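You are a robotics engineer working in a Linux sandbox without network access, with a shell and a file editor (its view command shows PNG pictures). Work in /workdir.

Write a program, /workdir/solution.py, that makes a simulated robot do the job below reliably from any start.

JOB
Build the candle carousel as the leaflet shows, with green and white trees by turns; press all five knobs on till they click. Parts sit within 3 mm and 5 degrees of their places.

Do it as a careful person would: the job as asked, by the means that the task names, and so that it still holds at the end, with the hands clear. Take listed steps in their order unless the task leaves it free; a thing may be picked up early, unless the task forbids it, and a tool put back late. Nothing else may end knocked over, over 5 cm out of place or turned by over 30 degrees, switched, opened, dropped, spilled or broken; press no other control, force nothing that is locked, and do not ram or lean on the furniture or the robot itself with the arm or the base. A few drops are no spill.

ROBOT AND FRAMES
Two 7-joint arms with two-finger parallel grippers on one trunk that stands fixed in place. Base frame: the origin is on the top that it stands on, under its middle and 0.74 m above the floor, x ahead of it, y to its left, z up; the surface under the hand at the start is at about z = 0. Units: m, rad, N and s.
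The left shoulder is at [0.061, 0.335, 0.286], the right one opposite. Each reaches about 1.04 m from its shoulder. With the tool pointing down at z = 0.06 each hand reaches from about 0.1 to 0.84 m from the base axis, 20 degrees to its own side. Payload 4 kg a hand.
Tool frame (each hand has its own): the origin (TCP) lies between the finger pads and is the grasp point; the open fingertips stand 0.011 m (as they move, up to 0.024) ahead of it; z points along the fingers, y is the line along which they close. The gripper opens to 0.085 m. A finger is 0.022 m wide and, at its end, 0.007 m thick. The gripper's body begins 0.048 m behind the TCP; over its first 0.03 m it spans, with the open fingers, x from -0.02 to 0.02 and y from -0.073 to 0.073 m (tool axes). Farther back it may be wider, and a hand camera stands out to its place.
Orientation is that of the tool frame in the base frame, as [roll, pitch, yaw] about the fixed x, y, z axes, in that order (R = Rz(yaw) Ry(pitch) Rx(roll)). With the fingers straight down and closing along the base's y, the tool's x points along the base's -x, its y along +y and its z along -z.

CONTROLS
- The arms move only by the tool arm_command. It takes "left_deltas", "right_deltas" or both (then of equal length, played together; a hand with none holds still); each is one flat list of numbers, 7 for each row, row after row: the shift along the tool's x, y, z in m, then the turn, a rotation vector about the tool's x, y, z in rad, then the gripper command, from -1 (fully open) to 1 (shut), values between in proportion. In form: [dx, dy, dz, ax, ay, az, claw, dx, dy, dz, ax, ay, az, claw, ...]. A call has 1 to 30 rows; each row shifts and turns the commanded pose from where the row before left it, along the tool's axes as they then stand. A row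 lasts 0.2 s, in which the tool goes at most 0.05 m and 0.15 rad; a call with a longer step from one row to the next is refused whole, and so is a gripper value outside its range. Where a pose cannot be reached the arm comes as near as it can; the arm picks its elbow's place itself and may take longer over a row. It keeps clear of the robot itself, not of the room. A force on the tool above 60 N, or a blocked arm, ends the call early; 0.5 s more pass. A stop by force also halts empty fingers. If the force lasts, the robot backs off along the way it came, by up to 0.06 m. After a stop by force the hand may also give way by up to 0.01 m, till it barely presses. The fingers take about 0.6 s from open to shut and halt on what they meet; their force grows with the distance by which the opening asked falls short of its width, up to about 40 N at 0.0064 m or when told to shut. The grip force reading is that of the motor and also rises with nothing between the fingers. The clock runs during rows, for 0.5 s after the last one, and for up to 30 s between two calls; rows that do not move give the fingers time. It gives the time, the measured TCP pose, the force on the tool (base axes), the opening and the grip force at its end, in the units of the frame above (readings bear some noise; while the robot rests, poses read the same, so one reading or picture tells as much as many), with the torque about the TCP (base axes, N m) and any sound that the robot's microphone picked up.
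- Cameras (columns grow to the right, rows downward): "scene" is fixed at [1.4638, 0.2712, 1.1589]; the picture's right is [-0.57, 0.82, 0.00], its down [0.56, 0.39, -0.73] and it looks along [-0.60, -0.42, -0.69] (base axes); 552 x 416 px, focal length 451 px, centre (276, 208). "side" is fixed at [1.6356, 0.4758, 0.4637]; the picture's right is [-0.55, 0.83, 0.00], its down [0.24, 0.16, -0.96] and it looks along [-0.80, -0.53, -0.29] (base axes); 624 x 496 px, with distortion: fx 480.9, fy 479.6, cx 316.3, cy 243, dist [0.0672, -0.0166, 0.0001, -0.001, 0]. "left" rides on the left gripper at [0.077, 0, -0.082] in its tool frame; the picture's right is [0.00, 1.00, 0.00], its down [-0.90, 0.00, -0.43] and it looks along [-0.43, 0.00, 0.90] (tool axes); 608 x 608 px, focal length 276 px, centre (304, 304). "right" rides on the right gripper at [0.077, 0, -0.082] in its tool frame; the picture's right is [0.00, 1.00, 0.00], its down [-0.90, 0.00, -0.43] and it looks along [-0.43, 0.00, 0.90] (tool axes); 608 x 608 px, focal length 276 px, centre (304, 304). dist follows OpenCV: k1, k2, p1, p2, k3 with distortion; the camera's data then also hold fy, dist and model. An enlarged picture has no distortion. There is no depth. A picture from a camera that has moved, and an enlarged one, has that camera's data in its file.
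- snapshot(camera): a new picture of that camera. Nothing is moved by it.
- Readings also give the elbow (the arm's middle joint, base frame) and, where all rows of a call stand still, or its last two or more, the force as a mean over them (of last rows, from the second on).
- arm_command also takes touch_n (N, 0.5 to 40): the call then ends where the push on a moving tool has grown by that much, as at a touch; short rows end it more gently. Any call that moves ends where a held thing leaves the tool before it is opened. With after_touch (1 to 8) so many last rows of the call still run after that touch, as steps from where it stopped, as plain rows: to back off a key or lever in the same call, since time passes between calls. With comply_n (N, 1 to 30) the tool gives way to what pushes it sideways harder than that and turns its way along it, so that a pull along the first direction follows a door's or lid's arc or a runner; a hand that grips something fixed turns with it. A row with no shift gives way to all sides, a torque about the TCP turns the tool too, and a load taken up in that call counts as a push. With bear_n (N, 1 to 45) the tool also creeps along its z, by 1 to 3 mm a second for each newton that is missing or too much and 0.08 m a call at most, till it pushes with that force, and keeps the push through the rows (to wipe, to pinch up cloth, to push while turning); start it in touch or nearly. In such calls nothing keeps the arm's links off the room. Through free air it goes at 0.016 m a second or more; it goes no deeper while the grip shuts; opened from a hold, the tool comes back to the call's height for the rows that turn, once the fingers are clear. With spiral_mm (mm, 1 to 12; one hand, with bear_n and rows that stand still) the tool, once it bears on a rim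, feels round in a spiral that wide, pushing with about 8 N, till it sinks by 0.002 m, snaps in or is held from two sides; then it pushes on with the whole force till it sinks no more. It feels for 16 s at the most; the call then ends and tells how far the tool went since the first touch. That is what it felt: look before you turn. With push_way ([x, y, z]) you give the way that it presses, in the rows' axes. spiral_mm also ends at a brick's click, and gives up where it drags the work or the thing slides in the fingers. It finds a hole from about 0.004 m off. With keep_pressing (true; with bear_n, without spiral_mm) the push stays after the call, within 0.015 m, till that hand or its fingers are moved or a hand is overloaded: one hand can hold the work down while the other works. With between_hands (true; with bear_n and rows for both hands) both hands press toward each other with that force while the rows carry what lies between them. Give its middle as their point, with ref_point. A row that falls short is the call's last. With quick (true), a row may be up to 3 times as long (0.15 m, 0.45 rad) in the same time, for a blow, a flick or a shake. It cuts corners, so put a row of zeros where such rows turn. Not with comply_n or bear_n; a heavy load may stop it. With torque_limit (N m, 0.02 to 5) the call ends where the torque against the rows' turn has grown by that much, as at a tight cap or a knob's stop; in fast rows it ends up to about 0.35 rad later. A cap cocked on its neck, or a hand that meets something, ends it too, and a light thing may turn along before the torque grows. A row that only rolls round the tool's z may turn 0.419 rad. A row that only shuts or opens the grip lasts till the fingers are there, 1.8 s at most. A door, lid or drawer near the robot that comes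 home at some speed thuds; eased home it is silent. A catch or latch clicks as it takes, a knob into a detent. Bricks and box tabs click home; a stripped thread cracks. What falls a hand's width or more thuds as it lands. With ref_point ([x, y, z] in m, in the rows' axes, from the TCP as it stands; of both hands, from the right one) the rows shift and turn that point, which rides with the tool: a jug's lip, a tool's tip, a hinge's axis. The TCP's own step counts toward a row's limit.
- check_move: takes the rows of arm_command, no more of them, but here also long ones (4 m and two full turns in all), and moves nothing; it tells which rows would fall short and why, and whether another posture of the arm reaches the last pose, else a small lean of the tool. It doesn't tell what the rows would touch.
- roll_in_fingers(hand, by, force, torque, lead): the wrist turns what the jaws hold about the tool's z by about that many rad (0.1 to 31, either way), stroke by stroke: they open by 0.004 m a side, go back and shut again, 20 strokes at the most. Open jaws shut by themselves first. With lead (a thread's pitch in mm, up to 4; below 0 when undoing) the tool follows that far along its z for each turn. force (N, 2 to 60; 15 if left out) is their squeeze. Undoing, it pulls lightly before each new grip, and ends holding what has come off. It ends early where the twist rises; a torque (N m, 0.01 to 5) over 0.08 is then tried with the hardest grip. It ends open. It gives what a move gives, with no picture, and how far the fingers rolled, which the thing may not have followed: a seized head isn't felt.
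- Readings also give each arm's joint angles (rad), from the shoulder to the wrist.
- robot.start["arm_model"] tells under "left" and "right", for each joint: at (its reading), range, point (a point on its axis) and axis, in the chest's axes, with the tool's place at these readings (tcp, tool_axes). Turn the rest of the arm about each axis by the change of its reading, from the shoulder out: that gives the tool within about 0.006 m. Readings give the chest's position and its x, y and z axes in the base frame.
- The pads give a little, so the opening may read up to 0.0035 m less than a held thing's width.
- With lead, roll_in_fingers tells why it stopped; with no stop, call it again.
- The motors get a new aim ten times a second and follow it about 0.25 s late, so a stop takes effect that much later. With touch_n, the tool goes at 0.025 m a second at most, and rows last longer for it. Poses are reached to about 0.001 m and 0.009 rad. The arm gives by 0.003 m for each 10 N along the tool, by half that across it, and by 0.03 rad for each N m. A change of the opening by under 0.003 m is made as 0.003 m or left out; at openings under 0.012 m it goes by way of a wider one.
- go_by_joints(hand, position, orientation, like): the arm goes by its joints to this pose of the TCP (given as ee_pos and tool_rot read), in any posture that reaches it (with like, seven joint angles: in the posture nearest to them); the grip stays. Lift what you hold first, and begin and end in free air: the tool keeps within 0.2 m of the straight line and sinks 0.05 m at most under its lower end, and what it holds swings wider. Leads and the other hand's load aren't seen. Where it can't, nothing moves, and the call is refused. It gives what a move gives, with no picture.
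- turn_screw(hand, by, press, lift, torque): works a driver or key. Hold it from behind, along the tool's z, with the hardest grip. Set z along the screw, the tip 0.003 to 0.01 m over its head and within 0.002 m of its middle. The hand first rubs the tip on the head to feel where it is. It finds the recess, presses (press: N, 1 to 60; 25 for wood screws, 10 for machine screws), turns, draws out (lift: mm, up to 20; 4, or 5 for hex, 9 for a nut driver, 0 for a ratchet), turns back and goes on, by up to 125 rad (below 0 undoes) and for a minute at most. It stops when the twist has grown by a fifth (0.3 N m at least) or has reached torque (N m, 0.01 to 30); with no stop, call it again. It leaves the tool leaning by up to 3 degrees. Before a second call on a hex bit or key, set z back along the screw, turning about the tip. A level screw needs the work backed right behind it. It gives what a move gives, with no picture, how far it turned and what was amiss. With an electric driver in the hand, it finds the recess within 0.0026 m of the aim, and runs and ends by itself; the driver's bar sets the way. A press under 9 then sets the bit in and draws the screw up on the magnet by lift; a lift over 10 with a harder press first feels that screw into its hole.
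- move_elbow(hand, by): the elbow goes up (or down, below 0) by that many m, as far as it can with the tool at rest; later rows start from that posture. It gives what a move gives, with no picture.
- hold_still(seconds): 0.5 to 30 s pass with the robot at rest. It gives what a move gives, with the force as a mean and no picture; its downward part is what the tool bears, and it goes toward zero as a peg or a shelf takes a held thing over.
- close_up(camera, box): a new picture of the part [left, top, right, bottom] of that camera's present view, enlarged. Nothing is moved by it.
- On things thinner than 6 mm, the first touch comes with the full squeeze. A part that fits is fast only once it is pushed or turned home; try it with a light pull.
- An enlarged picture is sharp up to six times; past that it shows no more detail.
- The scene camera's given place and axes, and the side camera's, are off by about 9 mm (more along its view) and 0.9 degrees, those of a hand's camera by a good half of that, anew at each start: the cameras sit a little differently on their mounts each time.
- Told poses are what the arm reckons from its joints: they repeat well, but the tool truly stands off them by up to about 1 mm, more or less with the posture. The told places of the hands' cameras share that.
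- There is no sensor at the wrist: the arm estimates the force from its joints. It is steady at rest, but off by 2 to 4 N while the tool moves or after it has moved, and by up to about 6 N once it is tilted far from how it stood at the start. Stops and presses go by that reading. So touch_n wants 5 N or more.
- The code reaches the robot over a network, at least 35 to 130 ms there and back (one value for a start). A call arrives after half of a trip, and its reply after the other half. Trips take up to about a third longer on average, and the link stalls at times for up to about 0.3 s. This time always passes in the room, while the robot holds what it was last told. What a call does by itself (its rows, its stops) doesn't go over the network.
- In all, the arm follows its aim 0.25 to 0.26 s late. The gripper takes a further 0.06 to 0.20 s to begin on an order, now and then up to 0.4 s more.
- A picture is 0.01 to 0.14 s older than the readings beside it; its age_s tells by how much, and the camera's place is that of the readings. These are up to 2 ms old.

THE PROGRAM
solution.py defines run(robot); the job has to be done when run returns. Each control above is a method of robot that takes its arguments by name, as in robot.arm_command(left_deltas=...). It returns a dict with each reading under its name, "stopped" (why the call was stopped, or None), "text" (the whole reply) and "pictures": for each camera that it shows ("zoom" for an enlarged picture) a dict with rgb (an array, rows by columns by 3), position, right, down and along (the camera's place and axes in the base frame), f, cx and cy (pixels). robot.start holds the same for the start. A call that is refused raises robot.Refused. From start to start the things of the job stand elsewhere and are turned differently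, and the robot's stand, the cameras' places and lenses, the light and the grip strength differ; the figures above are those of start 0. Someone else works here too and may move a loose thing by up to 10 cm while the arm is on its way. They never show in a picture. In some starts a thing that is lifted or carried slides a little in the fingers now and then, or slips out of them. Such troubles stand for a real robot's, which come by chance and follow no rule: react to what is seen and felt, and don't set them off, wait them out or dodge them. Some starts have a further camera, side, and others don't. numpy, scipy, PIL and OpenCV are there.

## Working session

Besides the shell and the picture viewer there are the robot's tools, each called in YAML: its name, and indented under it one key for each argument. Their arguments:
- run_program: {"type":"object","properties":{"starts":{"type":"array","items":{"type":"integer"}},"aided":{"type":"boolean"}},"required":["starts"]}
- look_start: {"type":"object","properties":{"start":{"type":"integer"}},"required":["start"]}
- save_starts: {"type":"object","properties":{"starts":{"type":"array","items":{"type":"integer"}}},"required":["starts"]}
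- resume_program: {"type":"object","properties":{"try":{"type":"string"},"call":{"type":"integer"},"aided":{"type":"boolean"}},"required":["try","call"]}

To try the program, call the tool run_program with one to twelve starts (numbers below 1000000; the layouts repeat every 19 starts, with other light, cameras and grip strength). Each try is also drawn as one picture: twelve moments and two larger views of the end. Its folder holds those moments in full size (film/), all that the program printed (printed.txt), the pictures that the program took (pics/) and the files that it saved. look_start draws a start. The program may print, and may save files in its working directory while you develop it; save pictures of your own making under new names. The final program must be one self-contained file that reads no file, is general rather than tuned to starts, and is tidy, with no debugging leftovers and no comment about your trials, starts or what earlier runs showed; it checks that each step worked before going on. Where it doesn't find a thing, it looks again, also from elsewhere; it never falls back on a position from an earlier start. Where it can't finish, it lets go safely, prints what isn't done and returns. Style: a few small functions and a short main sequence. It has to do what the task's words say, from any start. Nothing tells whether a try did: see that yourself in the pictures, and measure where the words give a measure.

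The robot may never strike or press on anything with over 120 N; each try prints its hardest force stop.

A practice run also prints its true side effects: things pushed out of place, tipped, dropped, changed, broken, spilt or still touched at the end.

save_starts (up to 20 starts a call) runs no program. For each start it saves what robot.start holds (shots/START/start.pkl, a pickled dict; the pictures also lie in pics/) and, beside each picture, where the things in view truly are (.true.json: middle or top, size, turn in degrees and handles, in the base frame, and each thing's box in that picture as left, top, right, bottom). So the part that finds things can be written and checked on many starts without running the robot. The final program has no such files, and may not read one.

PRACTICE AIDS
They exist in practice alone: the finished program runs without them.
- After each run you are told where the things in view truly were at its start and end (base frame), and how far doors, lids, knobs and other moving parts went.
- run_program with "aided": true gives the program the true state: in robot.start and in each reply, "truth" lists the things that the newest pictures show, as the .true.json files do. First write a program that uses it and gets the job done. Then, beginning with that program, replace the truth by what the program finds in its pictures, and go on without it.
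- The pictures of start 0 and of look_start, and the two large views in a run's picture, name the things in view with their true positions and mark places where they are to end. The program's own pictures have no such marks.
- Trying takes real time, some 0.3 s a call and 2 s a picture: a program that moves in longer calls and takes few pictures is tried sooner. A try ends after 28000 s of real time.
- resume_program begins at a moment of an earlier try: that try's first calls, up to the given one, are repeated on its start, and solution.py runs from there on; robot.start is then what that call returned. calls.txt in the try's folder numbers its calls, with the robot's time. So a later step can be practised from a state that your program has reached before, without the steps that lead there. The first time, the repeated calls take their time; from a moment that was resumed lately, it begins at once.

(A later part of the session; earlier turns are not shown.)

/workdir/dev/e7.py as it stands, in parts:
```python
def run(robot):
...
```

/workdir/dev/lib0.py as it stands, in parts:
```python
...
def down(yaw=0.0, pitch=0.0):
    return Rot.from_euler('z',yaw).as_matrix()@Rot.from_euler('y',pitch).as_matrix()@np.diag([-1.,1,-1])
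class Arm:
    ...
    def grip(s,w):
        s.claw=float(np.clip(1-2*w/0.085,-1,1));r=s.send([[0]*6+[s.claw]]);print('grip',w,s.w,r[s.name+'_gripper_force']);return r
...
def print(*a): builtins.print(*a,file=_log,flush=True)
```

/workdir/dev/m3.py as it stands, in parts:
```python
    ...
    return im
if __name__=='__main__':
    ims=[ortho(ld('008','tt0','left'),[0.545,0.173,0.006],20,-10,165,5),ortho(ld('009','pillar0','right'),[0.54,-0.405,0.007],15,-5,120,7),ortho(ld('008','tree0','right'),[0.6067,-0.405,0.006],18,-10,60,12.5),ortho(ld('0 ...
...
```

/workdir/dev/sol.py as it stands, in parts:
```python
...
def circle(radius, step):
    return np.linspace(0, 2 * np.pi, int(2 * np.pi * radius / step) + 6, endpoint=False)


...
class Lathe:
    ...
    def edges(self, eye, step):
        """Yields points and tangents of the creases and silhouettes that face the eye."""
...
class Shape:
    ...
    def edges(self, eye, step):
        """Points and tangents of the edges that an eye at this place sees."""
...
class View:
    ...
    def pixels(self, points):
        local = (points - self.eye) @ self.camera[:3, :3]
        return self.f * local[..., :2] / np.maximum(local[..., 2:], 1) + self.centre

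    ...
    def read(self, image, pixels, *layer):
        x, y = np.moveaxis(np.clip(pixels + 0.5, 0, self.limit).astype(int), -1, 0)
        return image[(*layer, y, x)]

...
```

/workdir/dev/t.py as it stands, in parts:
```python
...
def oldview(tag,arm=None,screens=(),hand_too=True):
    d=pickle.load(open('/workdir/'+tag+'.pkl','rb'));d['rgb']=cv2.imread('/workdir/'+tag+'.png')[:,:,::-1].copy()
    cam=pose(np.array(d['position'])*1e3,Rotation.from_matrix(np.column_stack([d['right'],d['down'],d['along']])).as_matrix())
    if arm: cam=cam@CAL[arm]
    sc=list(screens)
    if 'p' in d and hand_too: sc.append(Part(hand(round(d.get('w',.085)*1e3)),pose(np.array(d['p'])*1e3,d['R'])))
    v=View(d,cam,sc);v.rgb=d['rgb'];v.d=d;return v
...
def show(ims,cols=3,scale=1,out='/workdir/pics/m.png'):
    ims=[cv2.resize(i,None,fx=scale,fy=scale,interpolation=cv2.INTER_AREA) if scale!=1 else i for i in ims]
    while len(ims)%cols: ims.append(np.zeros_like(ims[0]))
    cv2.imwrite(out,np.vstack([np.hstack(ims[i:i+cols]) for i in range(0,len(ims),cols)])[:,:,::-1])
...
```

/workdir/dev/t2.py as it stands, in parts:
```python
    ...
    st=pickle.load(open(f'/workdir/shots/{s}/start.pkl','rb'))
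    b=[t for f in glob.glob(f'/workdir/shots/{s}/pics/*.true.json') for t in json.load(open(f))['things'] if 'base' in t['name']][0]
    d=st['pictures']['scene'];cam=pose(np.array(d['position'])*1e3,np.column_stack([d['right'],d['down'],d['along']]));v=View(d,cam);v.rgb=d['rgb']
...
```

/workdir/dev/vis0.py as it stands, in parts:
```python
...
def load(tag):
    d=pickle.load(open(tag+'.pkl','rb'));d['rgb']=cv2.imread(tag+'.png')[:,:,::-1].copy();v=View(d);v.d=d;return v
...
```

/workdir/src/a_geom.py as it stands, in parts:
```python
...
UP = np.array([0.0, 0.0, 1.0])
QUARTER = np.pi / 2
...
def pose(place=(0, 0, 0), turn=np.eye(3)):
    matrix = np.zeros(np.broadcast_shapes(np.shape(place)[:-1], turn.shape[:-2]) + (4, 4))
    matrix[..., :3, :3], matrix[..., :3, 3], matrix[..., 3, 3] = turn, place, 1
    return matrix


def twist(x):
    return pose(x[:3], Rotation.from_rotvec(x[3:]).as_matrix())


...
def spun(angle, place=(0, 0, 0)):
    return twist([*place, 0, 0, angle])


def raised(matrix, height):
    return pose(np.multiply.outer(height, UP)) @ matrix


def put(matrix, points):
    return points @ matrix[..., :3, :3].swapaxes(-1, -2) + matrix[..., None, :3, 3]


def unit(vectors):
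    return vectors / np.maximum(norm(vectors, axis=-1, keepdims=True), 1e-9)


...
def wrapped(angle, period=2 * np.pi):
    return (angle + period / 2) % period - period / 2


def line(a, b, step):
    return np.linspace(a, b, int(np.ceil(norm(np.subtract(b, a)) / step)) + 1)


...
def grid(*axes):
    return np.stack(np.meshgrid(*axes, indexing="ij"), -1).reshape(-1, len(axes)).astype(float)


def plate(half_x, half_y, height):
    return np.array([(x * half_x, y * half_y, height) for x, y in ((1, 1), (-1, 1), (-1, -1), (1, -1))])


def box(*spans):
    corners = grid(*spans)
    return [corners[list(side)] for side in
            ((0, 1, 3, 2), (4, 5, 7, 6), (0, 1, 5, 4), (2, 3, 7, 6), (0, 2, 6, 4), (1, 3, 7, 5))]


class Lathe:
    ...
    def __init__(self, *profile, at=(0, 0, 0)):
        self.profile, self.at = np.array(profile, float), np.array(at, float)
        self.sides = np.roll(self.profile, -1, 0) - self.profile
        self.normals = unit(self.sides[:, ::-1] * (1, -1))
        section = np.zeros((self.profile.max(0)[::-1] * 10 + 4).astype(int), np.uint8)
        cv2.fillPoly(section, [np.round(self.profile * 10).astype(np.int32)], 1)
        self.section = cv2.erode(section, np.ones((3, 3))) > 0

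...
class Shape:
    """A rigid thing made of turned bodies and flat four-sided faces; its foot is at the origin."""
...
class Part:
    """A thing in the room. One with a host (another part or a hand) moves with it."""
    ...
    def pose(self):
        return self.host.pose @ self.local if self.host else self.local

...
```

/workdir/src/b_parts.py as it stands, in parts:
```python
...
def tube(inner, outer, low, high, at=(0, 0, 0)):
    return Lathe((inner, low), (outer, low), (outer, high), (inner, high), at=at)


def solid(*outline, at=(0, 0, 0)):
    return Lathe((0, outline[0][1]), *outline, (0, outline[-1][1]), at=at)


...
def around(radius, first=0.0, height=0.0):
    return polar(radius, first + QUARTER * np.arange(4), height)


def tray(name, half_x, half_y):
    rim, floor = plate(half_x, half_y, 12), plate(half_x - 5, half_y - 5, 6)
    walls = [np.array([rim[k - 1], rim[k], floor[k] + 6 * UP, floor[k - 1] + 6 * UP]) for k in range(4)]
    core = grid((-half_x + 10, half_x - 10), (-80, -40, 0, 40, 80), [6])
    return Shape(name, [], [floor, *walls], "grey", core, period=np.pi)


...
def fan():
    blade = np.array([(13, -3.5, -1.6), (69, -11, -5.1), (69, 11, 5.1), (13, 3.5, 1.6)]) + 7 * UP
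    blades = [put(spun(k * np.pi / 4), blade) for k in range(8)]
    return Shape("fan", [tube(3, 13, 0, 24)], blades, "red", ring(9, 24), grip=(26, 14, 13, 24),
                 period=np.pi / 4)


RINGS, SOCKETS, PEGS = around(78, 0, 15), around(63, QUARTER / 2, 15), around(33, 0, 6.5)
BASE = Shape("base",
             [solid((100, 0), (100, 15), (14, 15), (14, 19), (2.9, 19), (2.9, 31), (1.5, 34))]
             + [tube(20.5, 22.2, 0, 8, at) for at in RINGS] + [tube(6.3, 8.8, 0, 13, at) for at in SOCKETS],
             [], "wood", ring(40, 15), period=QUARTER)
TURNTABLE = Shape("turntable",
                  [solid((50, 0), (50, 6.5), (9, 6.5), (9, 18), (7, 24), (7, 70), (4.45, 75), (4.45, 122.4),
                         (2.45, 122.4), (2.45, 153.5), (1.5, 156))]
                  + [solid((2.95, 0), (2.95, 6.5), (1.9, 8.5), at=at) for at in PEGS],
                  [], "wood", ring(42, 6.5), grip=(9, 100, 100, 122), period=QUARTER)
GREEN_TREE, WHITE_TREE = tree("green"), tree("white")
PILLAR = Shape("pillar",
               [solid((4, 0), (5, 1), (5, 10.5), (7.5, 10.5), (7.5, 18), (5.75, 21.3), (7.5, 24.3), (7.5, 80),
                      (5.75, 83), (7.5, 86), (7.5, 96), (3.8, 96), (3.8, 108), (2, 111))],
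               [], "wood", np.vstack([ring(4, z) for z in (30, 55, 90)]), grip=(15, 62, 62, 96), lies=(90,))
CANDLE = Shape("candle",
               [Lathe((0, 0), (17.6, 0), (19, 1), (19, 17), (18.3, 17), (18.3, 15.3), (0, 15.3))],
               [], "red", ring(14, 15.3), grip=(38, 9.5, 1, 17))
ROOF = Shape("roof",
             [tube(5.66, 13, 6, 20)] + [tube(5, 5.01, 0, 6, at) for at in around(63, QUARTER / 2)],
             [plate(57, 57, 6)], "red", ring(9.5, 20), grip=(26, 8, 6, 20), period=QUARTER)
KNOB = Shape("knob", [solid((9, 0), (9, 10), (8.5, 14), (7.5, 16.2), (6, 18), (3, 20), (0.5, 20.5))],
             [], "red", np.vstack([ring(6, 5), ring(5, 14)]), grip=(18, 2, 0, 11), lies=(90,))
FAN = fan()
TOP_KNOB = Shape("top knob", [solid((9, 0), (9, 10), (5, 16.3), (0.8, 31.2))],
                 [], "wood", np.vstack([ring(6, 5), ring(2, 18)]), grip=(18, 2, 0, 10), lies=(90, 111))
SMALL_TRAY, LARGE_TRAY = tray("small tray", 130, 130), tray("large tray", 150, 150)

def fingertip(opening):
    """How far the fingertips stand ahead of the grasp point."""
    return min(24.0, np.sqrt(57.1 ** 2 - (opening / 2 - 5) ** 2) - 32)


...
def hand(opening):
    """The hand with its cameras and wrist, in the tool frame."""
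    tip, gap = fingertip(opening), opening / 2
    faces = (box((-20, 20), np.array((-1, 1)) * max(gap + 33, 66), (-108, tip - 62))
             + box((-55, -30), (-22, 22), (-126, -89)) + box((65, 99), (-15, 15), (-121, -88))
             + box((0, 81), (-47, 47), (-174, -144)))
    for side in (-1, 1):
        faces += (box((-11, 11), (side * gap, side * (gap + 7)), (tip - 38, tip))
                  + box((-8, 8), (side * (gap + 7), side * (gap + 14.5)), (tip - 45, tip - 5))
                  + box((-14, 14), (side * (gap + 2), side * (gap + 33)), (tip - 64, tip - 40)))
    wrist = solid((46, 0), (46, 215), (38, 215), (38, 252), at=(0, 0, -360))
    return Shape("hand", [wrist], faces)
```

```bash
cd /workdir/src && python3 - <<'E'
s=open('b_parts.py').read()
s=s.replace('''def tray(name, half_x, half_y):
    rim, floor = plate(half_x, half_y, 12), plate(half_x - 5, half_y - 5, 6)
    walls = [np.array([rim[k - 1], rim[k], floor[k] + 6 * UP, floor[k - 1] + 6 * UP]) for k in range(4)]
    core = grid((-half_x + 10, half_x - 10), (-80, -40, 0, 40, 80), [6])
    return Shape(name, [], [floor, *walls], "grey", core, period=np.pi)
''','''def tray(name, half):
    outer, inner = plate(half, 12), plate(half - 6, 12)
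    rim = [np.array([outer[k - 1], outer[k], inner[k], inner[k - 1]]) for k in range(4)]
    core = np.vstack([line(inner[k - 1], inner[k], 40) for k in range(4)])
    return Shape(name, [], [plate(half - 6, 6), *rim], "grey", core, period=QUARTER)


def leaflet():
    sheet = np.array([(0, -210, 4), (0, 210, 4), (-148, 210, 261), (-148, -210, 261)])
    stand = np.array([sheet[3], sheet[2], (-200, 210, 0), (-200, -210, 0)])
    core = np.vstack([line(sheet[k] + (-6, 0, 10), sheet[3 - k] * (0.6, 0.9, 0.6), 30) for k in (0, 1)])
    return Shape("leaflet", [], [sheet, stand], "white", core, period=2 * np.pi)
''')
s=s.replace('SMALL_TRAY, LARGE_TRAY = tray("small tray", 130, 130), tray("large tray", 150, 150)','SMALL_TRAY, LARGE_TRAY, LEAFLET = tray("small tray", 134), tray("large tray", 145), leaflet()')
s=s.replace('plate(57, 57, 6)','plate(57, 6)')
s=s.replace('[tube(5, 5.01, 0, 6, at) for at in around(63, QUARTER / 2)]','[solid((5, 5.99), (5, 6), at=at) for at in around(63, QUARTER / 2)]')
s=s.replace('[(13, -3.5, -1.6), (69, -11, -5.1), (69, 11, 5.1), (13, 3.5, 1.6)]','[(13, -3.7, -1.7), (70, -12.3, -5.7), (70, 12.3, 5.7), (13, 3.7, 1.7)]')
open('b_parts.py','w').write(s)
s=open('a_geom.py').read()
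s=s.replace('''def plate(half_x, half_y, height):
    return np.array([(x * half_x, y * half_y, height) for x, y in ((1, 1), (-1, 1), (-1, -1), (1, -1))])''','''def plate(half, height):
    return np.array([(x * half, y * half, height) for x, y in ((1, 1), (-1, 1), (-1, -1), (1, -1))])''')
open('a_geom.py','w').write(s)
E
cat > d_plan.py <<'E'
# ---------------------------------------------------------------- planning

SPINS = np.array([spun(k * np.pi / 12) for k in range(24)])
PLAY = 10  # the fingers open this much wider than the part
UPPER_ARM, FOREARM, WRIST = 420.8, 314.3, 309.5


def tool_pose(state):
    """State: place, bearing of the camera's side, roll, and tilt that lifts the camera. 0 points down."""
    state = np.asarray(state, float)
    turn = Rotation.from_euler("ZXY", state[..., 3:].reshape(-1, 3) * (1, 1, -1)).as_matrix() * (1, -1, -1)
    return pose(state[..., :3], turn.reshape(state.shape[:-1] + (3, 3)))


def state_of(tool):
    return np.r_[tool[:3, 3], Rotation.from_matrix(tool[:3, :3] * (1, -1, -1)).as_euler("ZXY") * (1, 1, -1)]


class Relief:
    """How high things stand on the table, seen from above."""
    CORNER, SIZE = np.array([-100, -1000]), (1200, 2000)

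    def __init__(self, parts):
        self.heights = np.zeros(self.SIZE, np.float32)
        for part in parts:
            cloud = part.cloud(2)
            np.maximum.at(self.heights, self.cells(cloud), cloud[:, 2])

    def cells(self, points):
        index = np.clip(points[..., :2] - self.CORNER + 0.5, 0, np.subtract(self.SIZE, 1)).astype(int)
        return index[..., 0], index[..., 1]

    @functools.lru_cache(12)
    def widened(self, margin):
        return cv2.dilate(self.heights, cv2.getStructuringElement(cv2.MORPH_ELLIPSE, (2 * margin + 1,) * 2))

    def lift(self, points, margin):
        """How far each set of points has to rise to be level with all that stands within margin."""
        return (self.widened(margin)[self.cells(points)] - points[..., 2]).max(-1)


def strain(shoulder, tools):
    """How hard these poses are on an arm with its elbow up: 0 is easy, from 4 on it is out of reach."""
    axis = tools[..., :3, 2]
    wrist = tools[..., :3, 3] - WRIST * axis - shoulder
    span, side = norm(wrist, axis=-1, keepdims=True), unit(np.cross(UP, wrist))
    bend = np.arccos(np.clip((span ** 2 + FOREARM ** 2 - UPPER_ARM ** 2) / (2 * span * FOREARM), -1, 1))
    forearm = np.cos(bend) * wrist / span + np.sin(bend) * np.cross(side, wrist / span)
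    hinge = unit(np.cross(forearm, axis))
    swivel, pitch, roll = (np.arccos(np.clip((a * b).sum(-1), -1, 1))
                           for a, b in ((side, hinge), (forearm, axis), (hinge, -tools[..., :3, 1])))
    excess = [(span[..., 0] - 670) / 28, (380 - span[..., 0]) / 40, (swivel - 1.6) / 0.3,
              (pitch - 1.65) / 0.15, (0.7 - pitch) / 0.2, (roll - 1.8) / 0.48]
    return np.maximum(np.max(excess, 0), 0) ** 2


def awkwardness(shoulder, relief, own, tools, shape):
    """What it costs to bring the hand straight down to each pose, around a part with relief own."""
    cost = strain(shoulder, tools) + 30 * np.maximum(abs(tools[..., 2, 1]) - 0.05, 0)
    tried = cost < 4
    points = put(tools[tried], hand(shape.grip[0] + PLAY).cloud(7))
    tight = sum(price * (relief.lift(points, margin) > -0.9) for margin, price in ((3, 99), (5, 2), (8, 0.7)))
    above = raised(tools[tried], np.maximum(relief.lift(points, 12), own.lift(points, 12)) + 15)
    cost[tried] += tight + 99 * (own.lift(points, 2) > -0.9) + 0.5 * strain(shoulder, above)
    return np.where(tried & (cost < 20), cost, np.inf)


@functools.cache
def grasps(shape):
    """Tool poses in the part's frame with its axis across the pads, and the cost of each."""
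    width, lowest, *zone = shape.grip
    tilt, back, low = grid(np.radians(np.arange(-90, 91, 5)), (-8, -5, -2, 1, 4, 8, 11),
                           lowest + np.array([-4, 0, 3, 12])).T
    side = np.where(tilt < 0, -1, 1)
    corner = tool_pose(np.c_[-side * back, 0 * low, low, 0 * low, 0 * low, tilt])
    tools = corner @ pose(np.c_[11 * side, 0 * low, 0 * low - fingertip(width)])
    x, _, z = np.moveaxis(put(inv(tools), np.outer(np.arange(*zone, 0.5) + 0.25, UP)), -1, 0)
    held = (abs(x) < 10.5) & (abs(fingertip(width) - 19 - z) < 18.5)
    contact = held.sum(1) / 2 + 1e-9
    cost = 12 / contact + abs(tilt) * 2.5 + (held * abs(x)).sum(1) / contact / 10
    return tools[contact > 3.9], cost[contact > 3.9]


def plan_transfer(shoulder, relief, part, goal):
    """The best way to take the part and put it at the goal: cost and the tool's pose at the part."""
    tools, cost = grasps(part.shape)
    tools = SPINS @ tools[:, None]
    take = awkwardness(shoulder, relief, Relief([part]), part.pose @ tools, part.shape)
    able = np.isfinite(take).any(1)
    if not able.any():
        return np.inf, None
    tools, take = tools[able], take[able] + cost[able, None]
    leave = awkwardness(shoulder, relief, Relief([Part(part.shape, goal)]), goal @ tools, part.shape)
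    steps = np.subtract.outer(np.arange(24), np.arange(24)) * np.pi / 12
    allowed = abs(wrapped(steps, part.shape.period or np.pi / 12)) < 0.01
    total = take + np.where(allowed, leave[:, None], np.inf).min(2)
    best = np.unravel_index(total.argmin(), total.shape)
    return total[best], part.pose @ tools[best]


def plan_landing(shoulder, relief, part, goal):
    """The best of the goal's like turns for a part that is held: cost and that pose of the part."""
    goals = goal @ SPINS[::round(part.shape.period * 12 / np.pi) or 1]
    cost = awkwardness(shoulder, relief, Relief([Part(part.shape, goal)]), goals @ inv(part.local), part.shape)
    return cost.min(), goals[cost.argmin()]


def plan_route(shoulder, relief, body, start, end):
    """Tool states from above start to above end that keep the body's points low but clear of things."""
    start, end = state_of(start), state_of(end)
    short, best = wrapped(end[3] - start[3]), (np.inf, None)
    for swing, detour in itertools.product((short, short - np.sign(short) * 2 * np.pi),
                                           grid((0, -70, 70, -140), (0, -70, 70))):
        end[3] = start[3] + swing
        count = int(max((norm(end[:2] - start[:2]) + 1.5 * norm(detour)) / 15, norm(end[3:] - start[3:]) / 0.12))
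        share = np.linspace(0, 1, count + 2)
        states = start + np.outer(share, end - start)
        states[:, :2] += np.outer(np.sin(np.pi * share), detour)
        need = np.maximum(states[:, 2] + relief.lift(put(tool_pose(states), body), 12) + 12,
                          min(start[2], end[2]))
        need[[0, -1]] = np.maximum(need[[0, -1]], (start[2], end[2]))
        need = np.maximum.reduce([need, np.r_[need[1:], 0], np.r_[0, need[:-1]]])
        states[:, 2] = np.minimum(np.maximum.accumulate(need), np.maximum.accumulate(need[::-1])[::-1])
        worst = strain(shoulder, tool_pose(states)).max()
        cost = 5 * count + 3 * states[:, 2].max() + 20 * worst + 500 * max(worst - 4, 0)
        if cost < best[0]:
            best = cost, states
    return tool_pose(best[1])


E
cat > /workdir/dev/t4.py <<'E'
from t import *
SH={'left':np.array([60,335,286.]),'right':np.array([60,-335,286.])}
def layout(s):
    th={}
    for f in glob.glob(f'/workdir/shots/{s}/pics/*.true.json'):
        for t in json.load(open(f))['things']: th[(t['name'],tuple(t['centre']))]=t
    g=lambda n:sorted([t for (k,c),t in th.items() if n in k],key=lambda t:t['centre'][1])
    mk=lambda sh,t:Part(sh,spun(wrapped(np.radians(t['yaw']),QUARTER),(*(np.array(t['centre'][:2])*1e3),t['foot_top_z'][0]*1e3)))
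    W={n:[mk(sh,t) for t in g(n)] for n,sh in (('base',BASE),('turnt',TURNTABLE),('tree',GREEN_TREE),('pillar',PILLAR),('candle',CANDLE),('roof',ROOF),('fan',FAN))}
    c=np.mean([p.pose[:3,3] for p in W['pillar']+W['candle']],0);d=W['candle'][0].pose[:3,3]-W['pillar'][0].pose[:3,3];T=spun(np.arctan2(d[1],d[0]),(c[0],c[1],0))
    W['knob']=[Part(KNOB,T@pose((33,y,6))) for y in (-100,-33,33,100)]
    tt=W['turnt'][0].pose[:3,3];W['fin']=[Part(TOP_KNOB,spun(s,(tt[0]+170,tt[1]+200,6+(9 if s%2 else 12)))@twist([0,0,0,0,np.radians(90 if s%2 else 111),0]))]
    b=W['base'][0].pose[:3,3]
    W['x']=[Part(SMALL_TRAY,T),Part(LARGE_TRAY,pose((tt[0]+84,tt[1]+86,0))),Part(LEAFLET,pose((b[0]-150,b[1]-20,0)))]
    return W
if __name__=='__main__':
  for s in map(int,sys.argv[1:]):
    W=layout(s);parts=sum(W.values(),[]);B=W['base'][0].pose
    jobs=[('tt',W['turnt'][0],B@pose((0,0,19)))]+[('tree%d'%k,W['tree'][3-k],B@pose(PEGS[j]+19*UP)) for k,j in enumerate((2,3,2,3))]+[('pil%d'%k,W['pillar'][k],B@pose(SOCKETS[k]+2.5*UP)) for k in range(4)]+[('can%d'%k,W['candle'][3-k],B@pose(RINGS[k])) for k in range(4)]+[('roof',W['roof'][0],B@pose((0,0,113.5)))]+[('knob%d'%k,W['knob'][k],B@pose(SOCKETS[k]+104.5*UP)) for k in range(4)]+[('fan',W['fan'][0],B@pose((0,0,141.4))),('fin',W['fin'][0],B@pose((0,0,166)))]
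    out=[];t0=time.time()
    for name,p,goal in jobs:
        if name=='tree2':
            for q in W['tree'][2:]: q.pose=B@spun(np.pi)@inv(B)@q.pose
        rel=Relief([q for q in parts if q is not p]);res={}
        for arm in SH: res[arm]=plan_transfer(SH[arm],rel,p,goal)
        arm=min(res,key=lambda a:res[a][0]);c,tool=res[arm]
        if np.isfinite(c):
            held=Part(p.shape,inv(tool)@p.pose);c2,g2=plan_landing(SH[arm],rel,held,goal);land=g2@inv(held.local)
            body=np.vstack([hand(p.shape.grip[0]).cloud(7),put(held.local,p.shape.cloud(4))]);path=plan_route(SH[arm],rel,body,raised(tool,30),raised(land,30))
            a,b=state_of(tool),state_of(land)
            out.append('%s %s %.1f/%.1f y%.0f>%.0f t%.0f>%.0f z%.0f w%.1f'%(name,arm[0],c,c2,*np.degrees([a[3],b[3],a[5],b[5]]),path[:,2,3].max(),strain(SH[arm],path).max()))
        else: out.append('%s NONE!!!'%name)
        p.pose=goal
    print(s,round(time.time()-t0),' | '.join(out))
E
cd /workdir/dev && python3 t4.py 0 4 16
```

```text
Still running in the background as job /tmp/bash_jobs.1000/03cc5c5a95ff (pid 2371).
```

```bash
cat /tmp/bash_jobs.1000/03cc5c5a95ff/stdout; top -bn1 | head -12; kill -- -$(cat /tmp/bash_jobs.1000/03cc5c5a95ff/pid); cd /workdir/dev; cat > t5.py <<'E'
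from t4 import *
import cProfile
W=layout(0);parts=sum(W.values(),[]);B=W['base'][0].pose;p=W['tree'][3]
print(len(hand(34).cloud(7)),[len(grasps(s)[0]) for s in (GREEN_TREE,PILLAR,KNOB)])
cProfile.run("rel=Relief([q for q in parts if q is not p]);print(plan_transfer(SH['right'],rel,p,B@pose(PEGS[2]+19*UP)))",sort='tottime')
E
timeout 200 python3 t5.py | head -30
```

```text
top - 12:46:03 up  3:01,  0 users,  load average: 1.12, 0.96, 0.54
Tasks: 82 total, 2 running, 80 sleep, 0 d-sleep, 0 stopped, 0 zombie
%Cpu(s): 48.8 us,  4.9 sy,  0.0 ni, 46.3 id,  0.0 wa,  0.0 hi,  0.0 si,  0.0 st 
MiB Mem :   3984.7 total,   2185.7 free,   1884.2 used,     77.7 buff/cache     
MiB Swap:      0.0 total,      0.0 free,      0.0 used.   2100.6 avail Mem 

  PID USER      PR  NI    VIRT    RES    SHR S  %CPU  %MEM     TIME+ COMMAND
 2376 agent     20   0 1975196   1.5g  35932 R  99.2  38.3  10:04.97 python3.13
    1 root      10 -10   64756  12896  10124 S   0.0   0.3   0:21.70 process_a+
    2 root      20   0       0      0      0 S   0.0   0.0   0:00.00 kthreadd
    3 root      20   0       0      0      0 S   0.0   0.0   0:00.00 pool_work+
    4 root       0 -20       0      0      0 I   0.0   0.0   0:00.00 kworker/R+
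5180 [408, 834, 362]
(np.float64(1.2631578946038782), array([[   0.97,   -0.22,    0.  ,  636.  ],
       [  -0.22,   -0.97,    0.  , -246.  ],
       [   0.  ,    0.  ,   -1.  ,   33.  ],
       [   0.  ,    0.  ,    0.  ,    1.  ]]))
         107542 function calls (107522 primitive calls) in 6.700 seconds

   Ordered by: internal time

   ncalls  tottime  percall  cumtime  percall filename:lineno(function)
       37    2.185    0.059    4.353    0.118 sol.py:446(cells)
       53    1.823    0.034    1.823    0.034 _methods.py:98(_clip)
       12    1.555    0.130    6.214    0.518 sol.py:454(lift)
       27    0.381    0.014    0.381    0.014 sol.py:43(put)
     3151    0.345    0.000    0.345    0.000 {method 'astype' of 'numpy.ndarray' objects}
        8    0.232    0.029    0.232    0.029 {dilate}
     2330    0.081    0.000    0.081    0.000 {method 'reduce' of 'numpy.ufunc' objects}
     3077    0.026    0.000    0.041    0.000 function_base.py:26(linspace)
       25    0.011    0.000    0.011    0.000 {method 'at' of 'numpy.ufunc' objects}
     2264    0.006    0.000    0.048    0.000 sol.py:59(line)
     2276    0.005    0.000    0.009    0.000 _linalg.py:2623(norm)
      792    0.004    0.000    0.015    0.000 sol.py:51(polar)
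      792    0.003    0.000    0.004    0.000 _stride_tricks_impl.py:340(_broadcast_to)
        1    0.003    0.003    6.604    6.604 sol.py:501(plan_transfer)
      792    0.003    0.000    0.003    0.000 shape_base.py:380(stack)
     3077    0.002    0.000    0.004    0.000 numeric.py:1964(isscalar)
     3079    0.002    0.000    0.002    0.000 {built-in method numpy.arange}
        4    0.002    0.000    0.006    0.002 sol.py:459(strain)
       25    0.002    0.000    0.029    0.001 sol.py:92(cloud)
      792    0.001    0.000    0.007    0.000 _stride_tricks_impl.py:481(broadcast_arrays)
```

```bash
cd /workdir/src && python3 - <<'E'
s=open('d_plan.py').read()
a=s.index('class Relief');b=s.index('def strain')
s=s[:a]+'''class Relief:
    """How high things stand on the table, seen from above, in cells of a millimetre."""
    DEPTH, WIDTH = 1100, 1600

    def __init__(self, parts):
        heights = np.zeros((self.DEPTH, self.WIDTH), np.float32)
        for part in parts:
            cloud = part.cloud(2)
            np.maximum.at(heights.ravel(), self.cells(cloud), cloud[:, 2])
        self.widened = functools.cache(lambda margin: cv2.dilate(
            heights, cv2.getStructuringElement(cv2.MORPH_ELLIPSE, (2 * margin + 1,) * 2)))

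    def cells(self, points):
        row, column = (points[..., 0] + 0.5).astype(int), (points[..., 1] + self.WIDTH / 2 + 0.5).astype(int)
        return np.clip(row * self.WIDTH + column, 0, self.DEPTH * self.WIDTH - 1)

    def lifts(self, points, *margins):
        """For each margin: how far each set of points must rise to be level with all that is so near."""
        cells = self.cells(points)
        return np.array([(self.widened(margin).take(cells) - points[..., 2]).max(-1) for margin in margins])


'''+s[b:]
a=s.index('def awkwardness');b=s.index('@functools.cache\ndef grasps')
s=s[:a]+'''def awkwardness(shoulder, relief, own, tools, shape):
    """What it costs to bring the hand straight down to each pose, around a part with relief own."""
    cost = strain(shoulder, tools) + 30 * np.maximum(abs(tools[:, 2, 1]) - 0.05, 0)
    cost[cost > 4] = np.inf
    for step in (20, 7):
        tried = np.isfinite(cost)
        points = put(tools[tried], hand(shape.grip[0] + PLAY).cloud(step))
        lifts = np.vstack([own.lifts(points, 2, 12), relief.lifts(points, 3, 5, 8, 12)])
        cost[tried] += np.where(lifts[[0, 2]].max(0) > -0.9, np.inf, 0)
    above = raised(tools[tried], lifts.max(0) + 15)
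    cost[tried] += (2, 0.7) @ (lifts[3:5] > -0.9) + 0.5 * strain(shoulder, above)
    return cost


'''+s[b:]
s=s.replace('''    return tools[contact > 3.9], cost[contact > 3.9]
''','''    return [(cost[k], tools[k]) for k in np.argsort(cost) if contact[k] > 3.9]
''')
a=s.index('def plan_transfer');b=s.index('def plan_landing')
s=s[:a]+'''def plan_transfer(shoulder, relief, part, goal, bound=20.0):
    """The best way, if it costs less than bound, to move the part to the goal: cost and grasp pose."""
    here, there, best = Relief([part]), Relief([Part(part.shape, goal)]), None
    turns = np.subtract.outer(np.arange(24), np.arange(24)) * np.pi / 12
    alike = abs(wrapped(turns, part.shape.period or np.pi / 12)) < 0.01
    for cost, grasp in grasps(part.shape):
        if cost >= bound:
            break
        total = cost + awkwardness(shoulder, relief, here, part.pose @ SPINS @ grasp, part.shape)
        if total.min() < bound:
            leave = awkwardness(shoulder, relief, there, goal @ SPINS @ grasp, part.shape)
            total += np.where(alike, leave, np.inf).min(1)
        if total.min() < bound:
            bound, best = total.min(), part.pose @ SPINS[total.argmin()] @ grasp
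    return bound, best


'''+s[b:]
s=s.replace("relief.lift(put(tool_pose(states), body), 12) + 12","relief.lifts(put(tool_pose(states), body), 12)[0] + 12")
open('d_plan.py','w').write(s)
s=open('/workdir/dev/t4.py').read()
s=s.replace('''        for arm in SH: res[arm]=plan_transfer(SH[arm],rel,p,goal)
        arm=min(res,key=lambda a:res[a][0]);c,tool=res[arm]
        if np.isfinite(c):''','''        arm='left' if name in('tt','roof','fan','fin') else 'right';c,tool=plan_transfer(SH[arm],rel,p,goal)
        if tool is not None:''').replace("hand(p.shape.grip[0]).cloud(7)","hand(p.shape.grip[0]).cloud(12)").replace("' | '.join(out))","' | '.join(out),flush=True)")
open('/workdir/dev/t4.py','w').write(s)
E
cd /workdir/dev && timeout 500 python3 t4.py 0 4 16
```

```text
0 8 tt l 1.1/0.1 y60>-27 t5>5 z174 w0.0 | tree0 r 2.2/0.0 y-73>-27 t10>10 z126 w0.0 | tree1 r 3.0/0.0 y9>-87 t-20>-20 z85 w0.0 | tree2 r 3.7/0.3 y6>168 t-20>-20 z148 w0.2 | tree3 r 3.0/0.0 y30>-87 t-20>-20 z85 w0.0 | pil0 r 1.1/0.0 y60>33 t10>10 z157 w0.0 | pil1 r 0.4/0.0 y-0>3 t0>-0 z130 w0.0 | pil2 r 0.4/0.0 y-0>3 t0>-0 z130 w0.0 | pil3 r 0.7/0.4 y-0>3 t0>-0 z130 w0.2 | can0 r 6.4/2.5 y15>3 t5>5 z89 w1.4 | can1 r 3.3/0.5 y120>93 t-0>-0 z173 w0.6 | can2 r 4.1/0.2 y30>-12 t15>15 z106 w3.1 | can3 r 2.4/0.0 y-120>-87 t-5>-5 z85 w0.1 | roof l 1.5/0.0 y75>-12 t5>5 z214 w0.4 | knob0 r 2.5/0.0 y75>33 t10>10 z177 w0.0 | knob1 r 1.4/0.0 y-0>3 t0>-0 z175 w0.0 | knob2 r 1.4/0.0 y-0>3 t0>-0 z175 w0.0 | knob3 r 1.9/0.0 y75>3 t5>5 z176 w0.0 | fan l 1.5/0.1 y15>-27 t5>5 z222 w0.4 | fin NONE!!!
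4 8 tt l 1.0/0.0 y45>-40 t5>5 z174 w0.0 | tree0 r 2.2/0.0 y75>-25 t10>10 z124 w0.0 | tree1 r 3.0/0.0 y2>-85 t-20>-20 z85 w0.0 | tree2 r 2.9/0.0 y32>35 t10>10 z124 w0.0 | tree3 r 3.0/0.0 y47>-85 t-20>-20 z85 w0.0 | pil0 r 1.4/0.3 y62>35 t10>10 z159 w0.2 | pil1 r 0.4/0.0 y2>5 t-0>-0 z130 w0.0 | pil2 r 0.4/0.0 y2>5 t-0>-0 z130 w0.0 | pil3 r 1.0/0.1 y2>5 t5>5 z130 w0.0 | can0 r 9.1/5.1 y17>5 t5>5 z89 w4.3 | can1 r 4.9/2.2 y122>95 t-0>-0 z173 w1.9 | can2 r 3.9/0.1 y32>-10 t15>15 z106 w1.8 | can3 r 2.3/0.0 y107>-85 t-5>-5 z85 w0.1 | roof l 1.2/0.2 y-0>5 t0>-0 z213 w0.9 | knob0 r 2.9/0.4 y78>35 t10>10 z177 w0.5 | knob1 r 1.4/0.0 y3>80 t-0>-0 z176 w0.0 | knob2 r 1.4/0.0 y3>5 t-0>-0 z176 w0.0 | knob3 r 2.0/0.1 y78>20 t5>5 z176 w0.2 | fan l 1.4/0.0 y-0>-40 t5>5 z222 w0.0 | fin l 7.0/0.0 y49>95 t21>-90 z209 w0.0
16 9 tt l 0.5/0.0 y-0>-4 t0>-0 z169 w0.0 | tree0 r 2.2/0.0 y120>26 t10>10 z126 w0.0 | tree1 r 2.2/0.0 y-65>116 t10>10 z124 w0.0 | tree2 r 2.2/0.0 y92>26 t10>10 z130 w0.0 | tree3 r 3.1/0.2 y30>-94 t-20>-20 z85 w0.1 | pil0 r 1.9/0.0 y-60>56 t20>20 z146 w0.0 | pil1 r 1.1/0.0 y-60>11 t10>10 z152 w0.0 | pil2 r 0.4/0.0 y-0>-4 t0>-0 z130 w0.0 | pil3 r 1.1/0.0 y90>71 t10>10 z135 w0.0 | can0 NONE!!! | can1 NONE!!! | can2 r 3.1/0.8 y75>176 t-5>-5 z92 w0.6 | can3 r 3.5/1.2 y-0>-94 t-5>-5 z85 w0.8 | roof l 1.1/0.0 y-0>-4 t0>-0 z213 w0.0 | knob0 r 3.3/0.0 y75>41 t20>20 z178 w0.5 | knob1 r 2.4/0.0 y75>41 t10>10 z177 w0.3 | knob2 r 1.4/0.0 y-0>-4 t0>-0 z176 w0.0 | knob3 r 2.4/0.5 y75>41 t5>5 z176 w0.6 | fan l 1.3/0.0 y-0>-4 t0>-0 z225 w0.0 | fin NONE!!!
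```

```bash
cd /workdir/dev && cat > t6.py <<'E'
from t import *
ims=[]
for tag in ('h0','h2','h3'):
    v=oldview('runs/009_start0/'+tag,'left',hand_too=False);p,R,w=pickle.load(open('/workdir/runs/009_start0/%s_r.pkl'%tag,'rb'))
    T=pose(p*1e3,R);H=hand(round(w*1e3));im=np.clip(255*(v.rgb/255.)**0.55,0,255).astype(np.uint8);raw=im.copy()
    for f in H.faces: cv2.polylines(im,[np.round(v.pixels(put(T,f))).astype(np.int32)],True,(0,255,255),1)
    P,_=H.lathes[0].edges(put(inv(T),v.eye)[0],4).__next__() if 0 else Shape('w',H.lathes).edges(put(inv(T),v.eye)[0],4)
    for u in v.pixels(put(T,P)): cv2.circle(im,tuple(u.astype(int)),1,(255,0,255),-1)
    ims+=[raw,im]
show(ims[0::2]+ims[1::2],3)
E
python3 t6.py
```

```text
(no output)
```

View /workdir/pics/m.png

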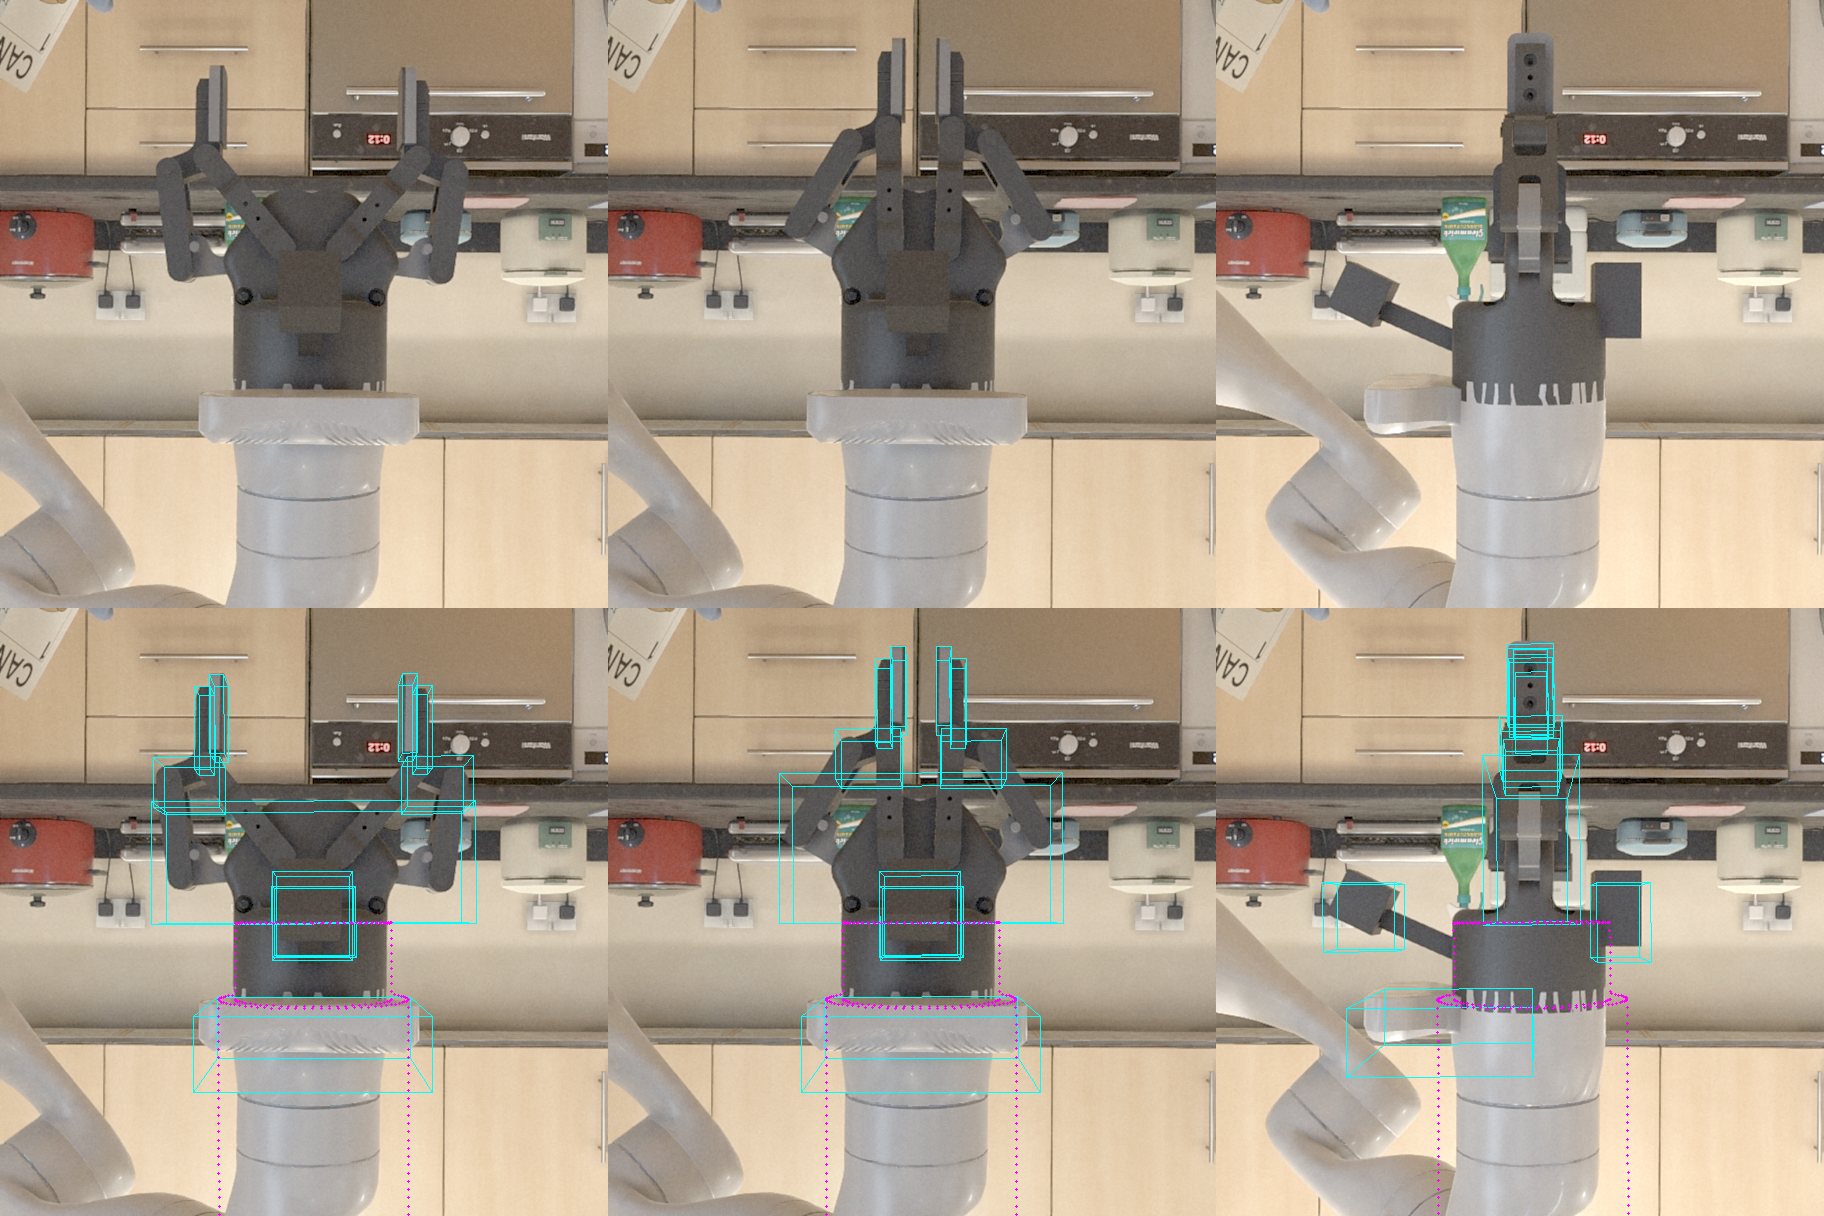

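```bash
cd /workdir/src && python3 - <<'E'
s=open('b_parts.py').read()
a=s.index('    faces = (box((-20, 20)');b=s.index('    for side in (-1, 1):')
s=s[:a]+'''    faces = (box((-19, 19), np.array((-1, 1)) * max(gap + 33, 66), (-101, tip - 66))
             + box((-55, -30), (-18, 18), (-120, -82)) + box((30, 64), (-12, 12), (-125, -97))
             + box((64, 103), (-20, 20), (-120, -73)) + box((0, 81), (-47, 47), (-160, -137)))
'''+s[b:]
s=s.replace("box((-14, 14), (side * (gap + 2), side * (gap + 33)), (tip - 64, tip - 40)))","box((-15, 15), (side * (gap + 2), side * (gap + 33)), (tip - 66, tip - 40))\n                  + box((-15, 15), (side * (gap + 33), side * max(gap + 33, 54)), (tip - 66, tip - 52)))")
s=s.replace("wrist = solid((46, 0), (46, 215), (38, 215), (38, 252), at=(0, 0, -360))","wrist = solid((50, -360), (50, -250), (39, -200), (39, -101))")
open('b_parts.py','w').write(s)
s=open('a_geom.py').read()
s=s.replace('''        self.profile, self.at = np.array(profile, float), np.array(at, float)
''','''        foot = min(height for _, height in profile)
        self.profile, self.at = np.array(profile, float) - (0, foot), at + foot * UP
''')
open('a_geom.py','w').write(s)
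s=open('/workdir/dev/t4.py').read()
s=s.replace('''c,tool=plan_transfer(SH[arm],rel,p,goal)
''','''c,tool=plan_transfer(SH[arm],rel,p,goal)
        other='right' if arm=='left' else 'left';c_,t_=plan_transfer(SH[other],rel,p,goal,c)
        if t_ is not None: arm,c,tool=other,c_,t_
''').replace("out.append('%s %s %.1f/%.1f y","if c>3.5 or '-v' in sys.argv: out.append('%s %s %.1f/%.1f y").replace("map(int,sys.argv[1:])","[int(a) for a in sys.argv[1:] if a!='-v']")
open('/workdir/dev/t4.py','w').write(s)
E
cd /workdir/dev && timeout 560 python3 t4.py $(seq 0 18)
```

```text
0 9 tree2 r 3.7/0.3 y6>168 t-20>-20 z159 w0.1 | can0 r 5.7/2.2 y15>3 t5>5 z97 w1.3 | can2 r 4.6/1.6 y105>168 t-10>-10 z147 w0.7 | fin NONE!!!
1 10 can0 r 5.9/2.0 y-0>5 t5>5 z85 w1.6 | can1 r 4.4/2.1 y-0>95 t0>-0 z173 w2.1 | can2 r 3.9/0.9 y75>170 t-10>-10 z126 w0.2 | fin l 9.1/0.0 y-123>95 t-0>-90 z209 w4.0
2 10 can0 r 11.6/6.6 y15>-0 t5>5 z85 w4.3 | can1 l 5.5/0.0 y180>60 t-45>-45 z174 w7.3 | can2 r 3.9/0.9 y-105>165 t-10>-10 z122 w0.2 | fin NONE!!!
3 9 can0 r 5.0/1.1 y-0>-8 t5>5 z85 w0.9 | can1 l 4.7/0.0 y-45>-83 t25>25 z176 w0.1 | fin l 6.9/0.0 y-8>97 t-0>-90 z209 w0.0
4 10 tree2 r 3.6/0.2 y2>170 t-20>-20 z154 w0.2 | can0 r 8.1/4.7 y17>5 t5>5 z97 w4.0 | can1 r 4.8/0.9 y2>95 t5>5 z174 w2.7 | can2 r 4.6/1.6 y-103>170 t-10>-10 z122 w0.7 | fin l 7.0/0.0 y49>95 t21>-90 z209 w0.0
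5 9 tree2 r 3.5/0.1 y41>166 t-20>-20 z167 w0.1 | can0 r 5.6/1.7 y-3>1 t5>5 z85 w1.4 | can2 r 4.3/1.3 y102>166 t-10>-10 z159 w0.5 | fin l 6.8/0.0 y106>91 t5>-85 z211 w0.0
6 10 can0 r 9.6/5.9 y14>-0 t5>5 z85 w3.8 | can1 l 6.4/0.0 y164>75 t-40>-40 z221 w6.4 | can2 r 4.1/1.1 y-106>165 t-10>-10 z122 w0.3 | fin NONE!!!
7 9 can3 r 3.5/1.2 y-0>-99 t-5>-5 z79 w0.9 | fin l 10.8/3.9 y41>-114 t-0>90 z209 w4.7
8 10 can0 r 5.0/1.2 y15>-3 t5>5 z97 w0.5 | can1 r 3.9/0.7 y-105>87 t-0>-0 z173 w1.2 | can2 r 3.8/0.8 y-105>162 t-10>-10 z122 w0.1 | fin NONE!!!
9 11 tree2 r 3.7/0.2 y-0>171 t-20>-20 z159 w0.0 | can0 r 5.3/1.5 y15>6 t5>5 z97 w0.8 | can2 r 4.4/1.4 y-105>171 t-10>-10 z122 w0.5 | fin l 6.9/0.0 y-24>81 t-0>-90 z209 w0.7
10 10 tree0 r 3.8/0.2 y-76>164 t-20>-20 z154 w0.0 | tree2 r 3.6/0.2 y-0>164 t-20>-20 z159 w0.0 | can2 r 3.8/0.8 y75>164 t-10>-10 z122 w0.1 | fin l 10.4/0.0 y33>89 t21>-90 z209 w1.8
11 11 can0 r 7.2/3.4 y15>2 t5>5 z85 w2.0 | can1 r 4.7/0.8 y15>92 t5>5 z174 w2.8 | can2 r 4.1/1.1 y-105>167 t-10>-10 z122 w0.3 | fin l 6.4/0.0 y90>-133 t15>-75 z220 w5.1
12 9 tree2 r 3.6/0.2 y5>168 t-20>-20 z159 w0.0 | can2 r 3.8/0.9 y5>168 t-10>-10 z122 w0.1 | fin l 10.2/3.3 y-32>-117 t-21>90 z209 w2.6
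13 9 tree2 r 3.7/0.2 y-0>166 t-20>-20 z159 w0.0 | can0 r 4.1/0.2 y-0>1 t5>5 z85 w0.3 | can2 r 4.2/1.2 y105>166 t-10>-10 z141 w0.4 | fin l 9.0/2.1 y25>-104 t-0>90 z209 w3.6
14 8 can0 r 3.8/1.5 y120>-1 t-0>-0 z83 w2.9 | can2 r 3.7/1.4 y30>179 t-5>-5 z99 w0.9 | fin NONE!!!
15 9 tree0 r 3.7/0.0 y85>162 t-20>-20 z120 w0.0 | can0 r 4.5/0.6 y-0>-3 t5>5 z85 w0.5 | can2 r 4.0/1.0 y105>162 t-10>-10 z138 w0.2 | fin l 6.9/0.0 y-41>87 t-0>-90 z209 w0.6
16 11 can0 l 5.2/0.2 y105>-4 t-10>-10 z92 w4.0 | can1 l 4.3/0.2 y-30>-94 t20>20 z176 w0.0 | fin NONE!!!
17 10 can0 r 5.4/1.5 y-0>6 t5>5 z85 w1.2 | can2 r 4.0/1.0 y75>171 t-10>-10 z122 w0.3 | fin l 6.4/0.0 y74>81 t15>-75 z215 w0.0
18 9 tree0 l 4.4/0.1 y78>-159 t-25>-25 z171 w0.0 | tree2 r 3.8/0.3 y3>171 t-20>-20 z159 w0.1 | can2 r 4.2/1.2 y63>171 t-10>-10 z126 w0.4 | fin l 8.9/0.0 y131>81 t21>-90 z209 w1.3
```

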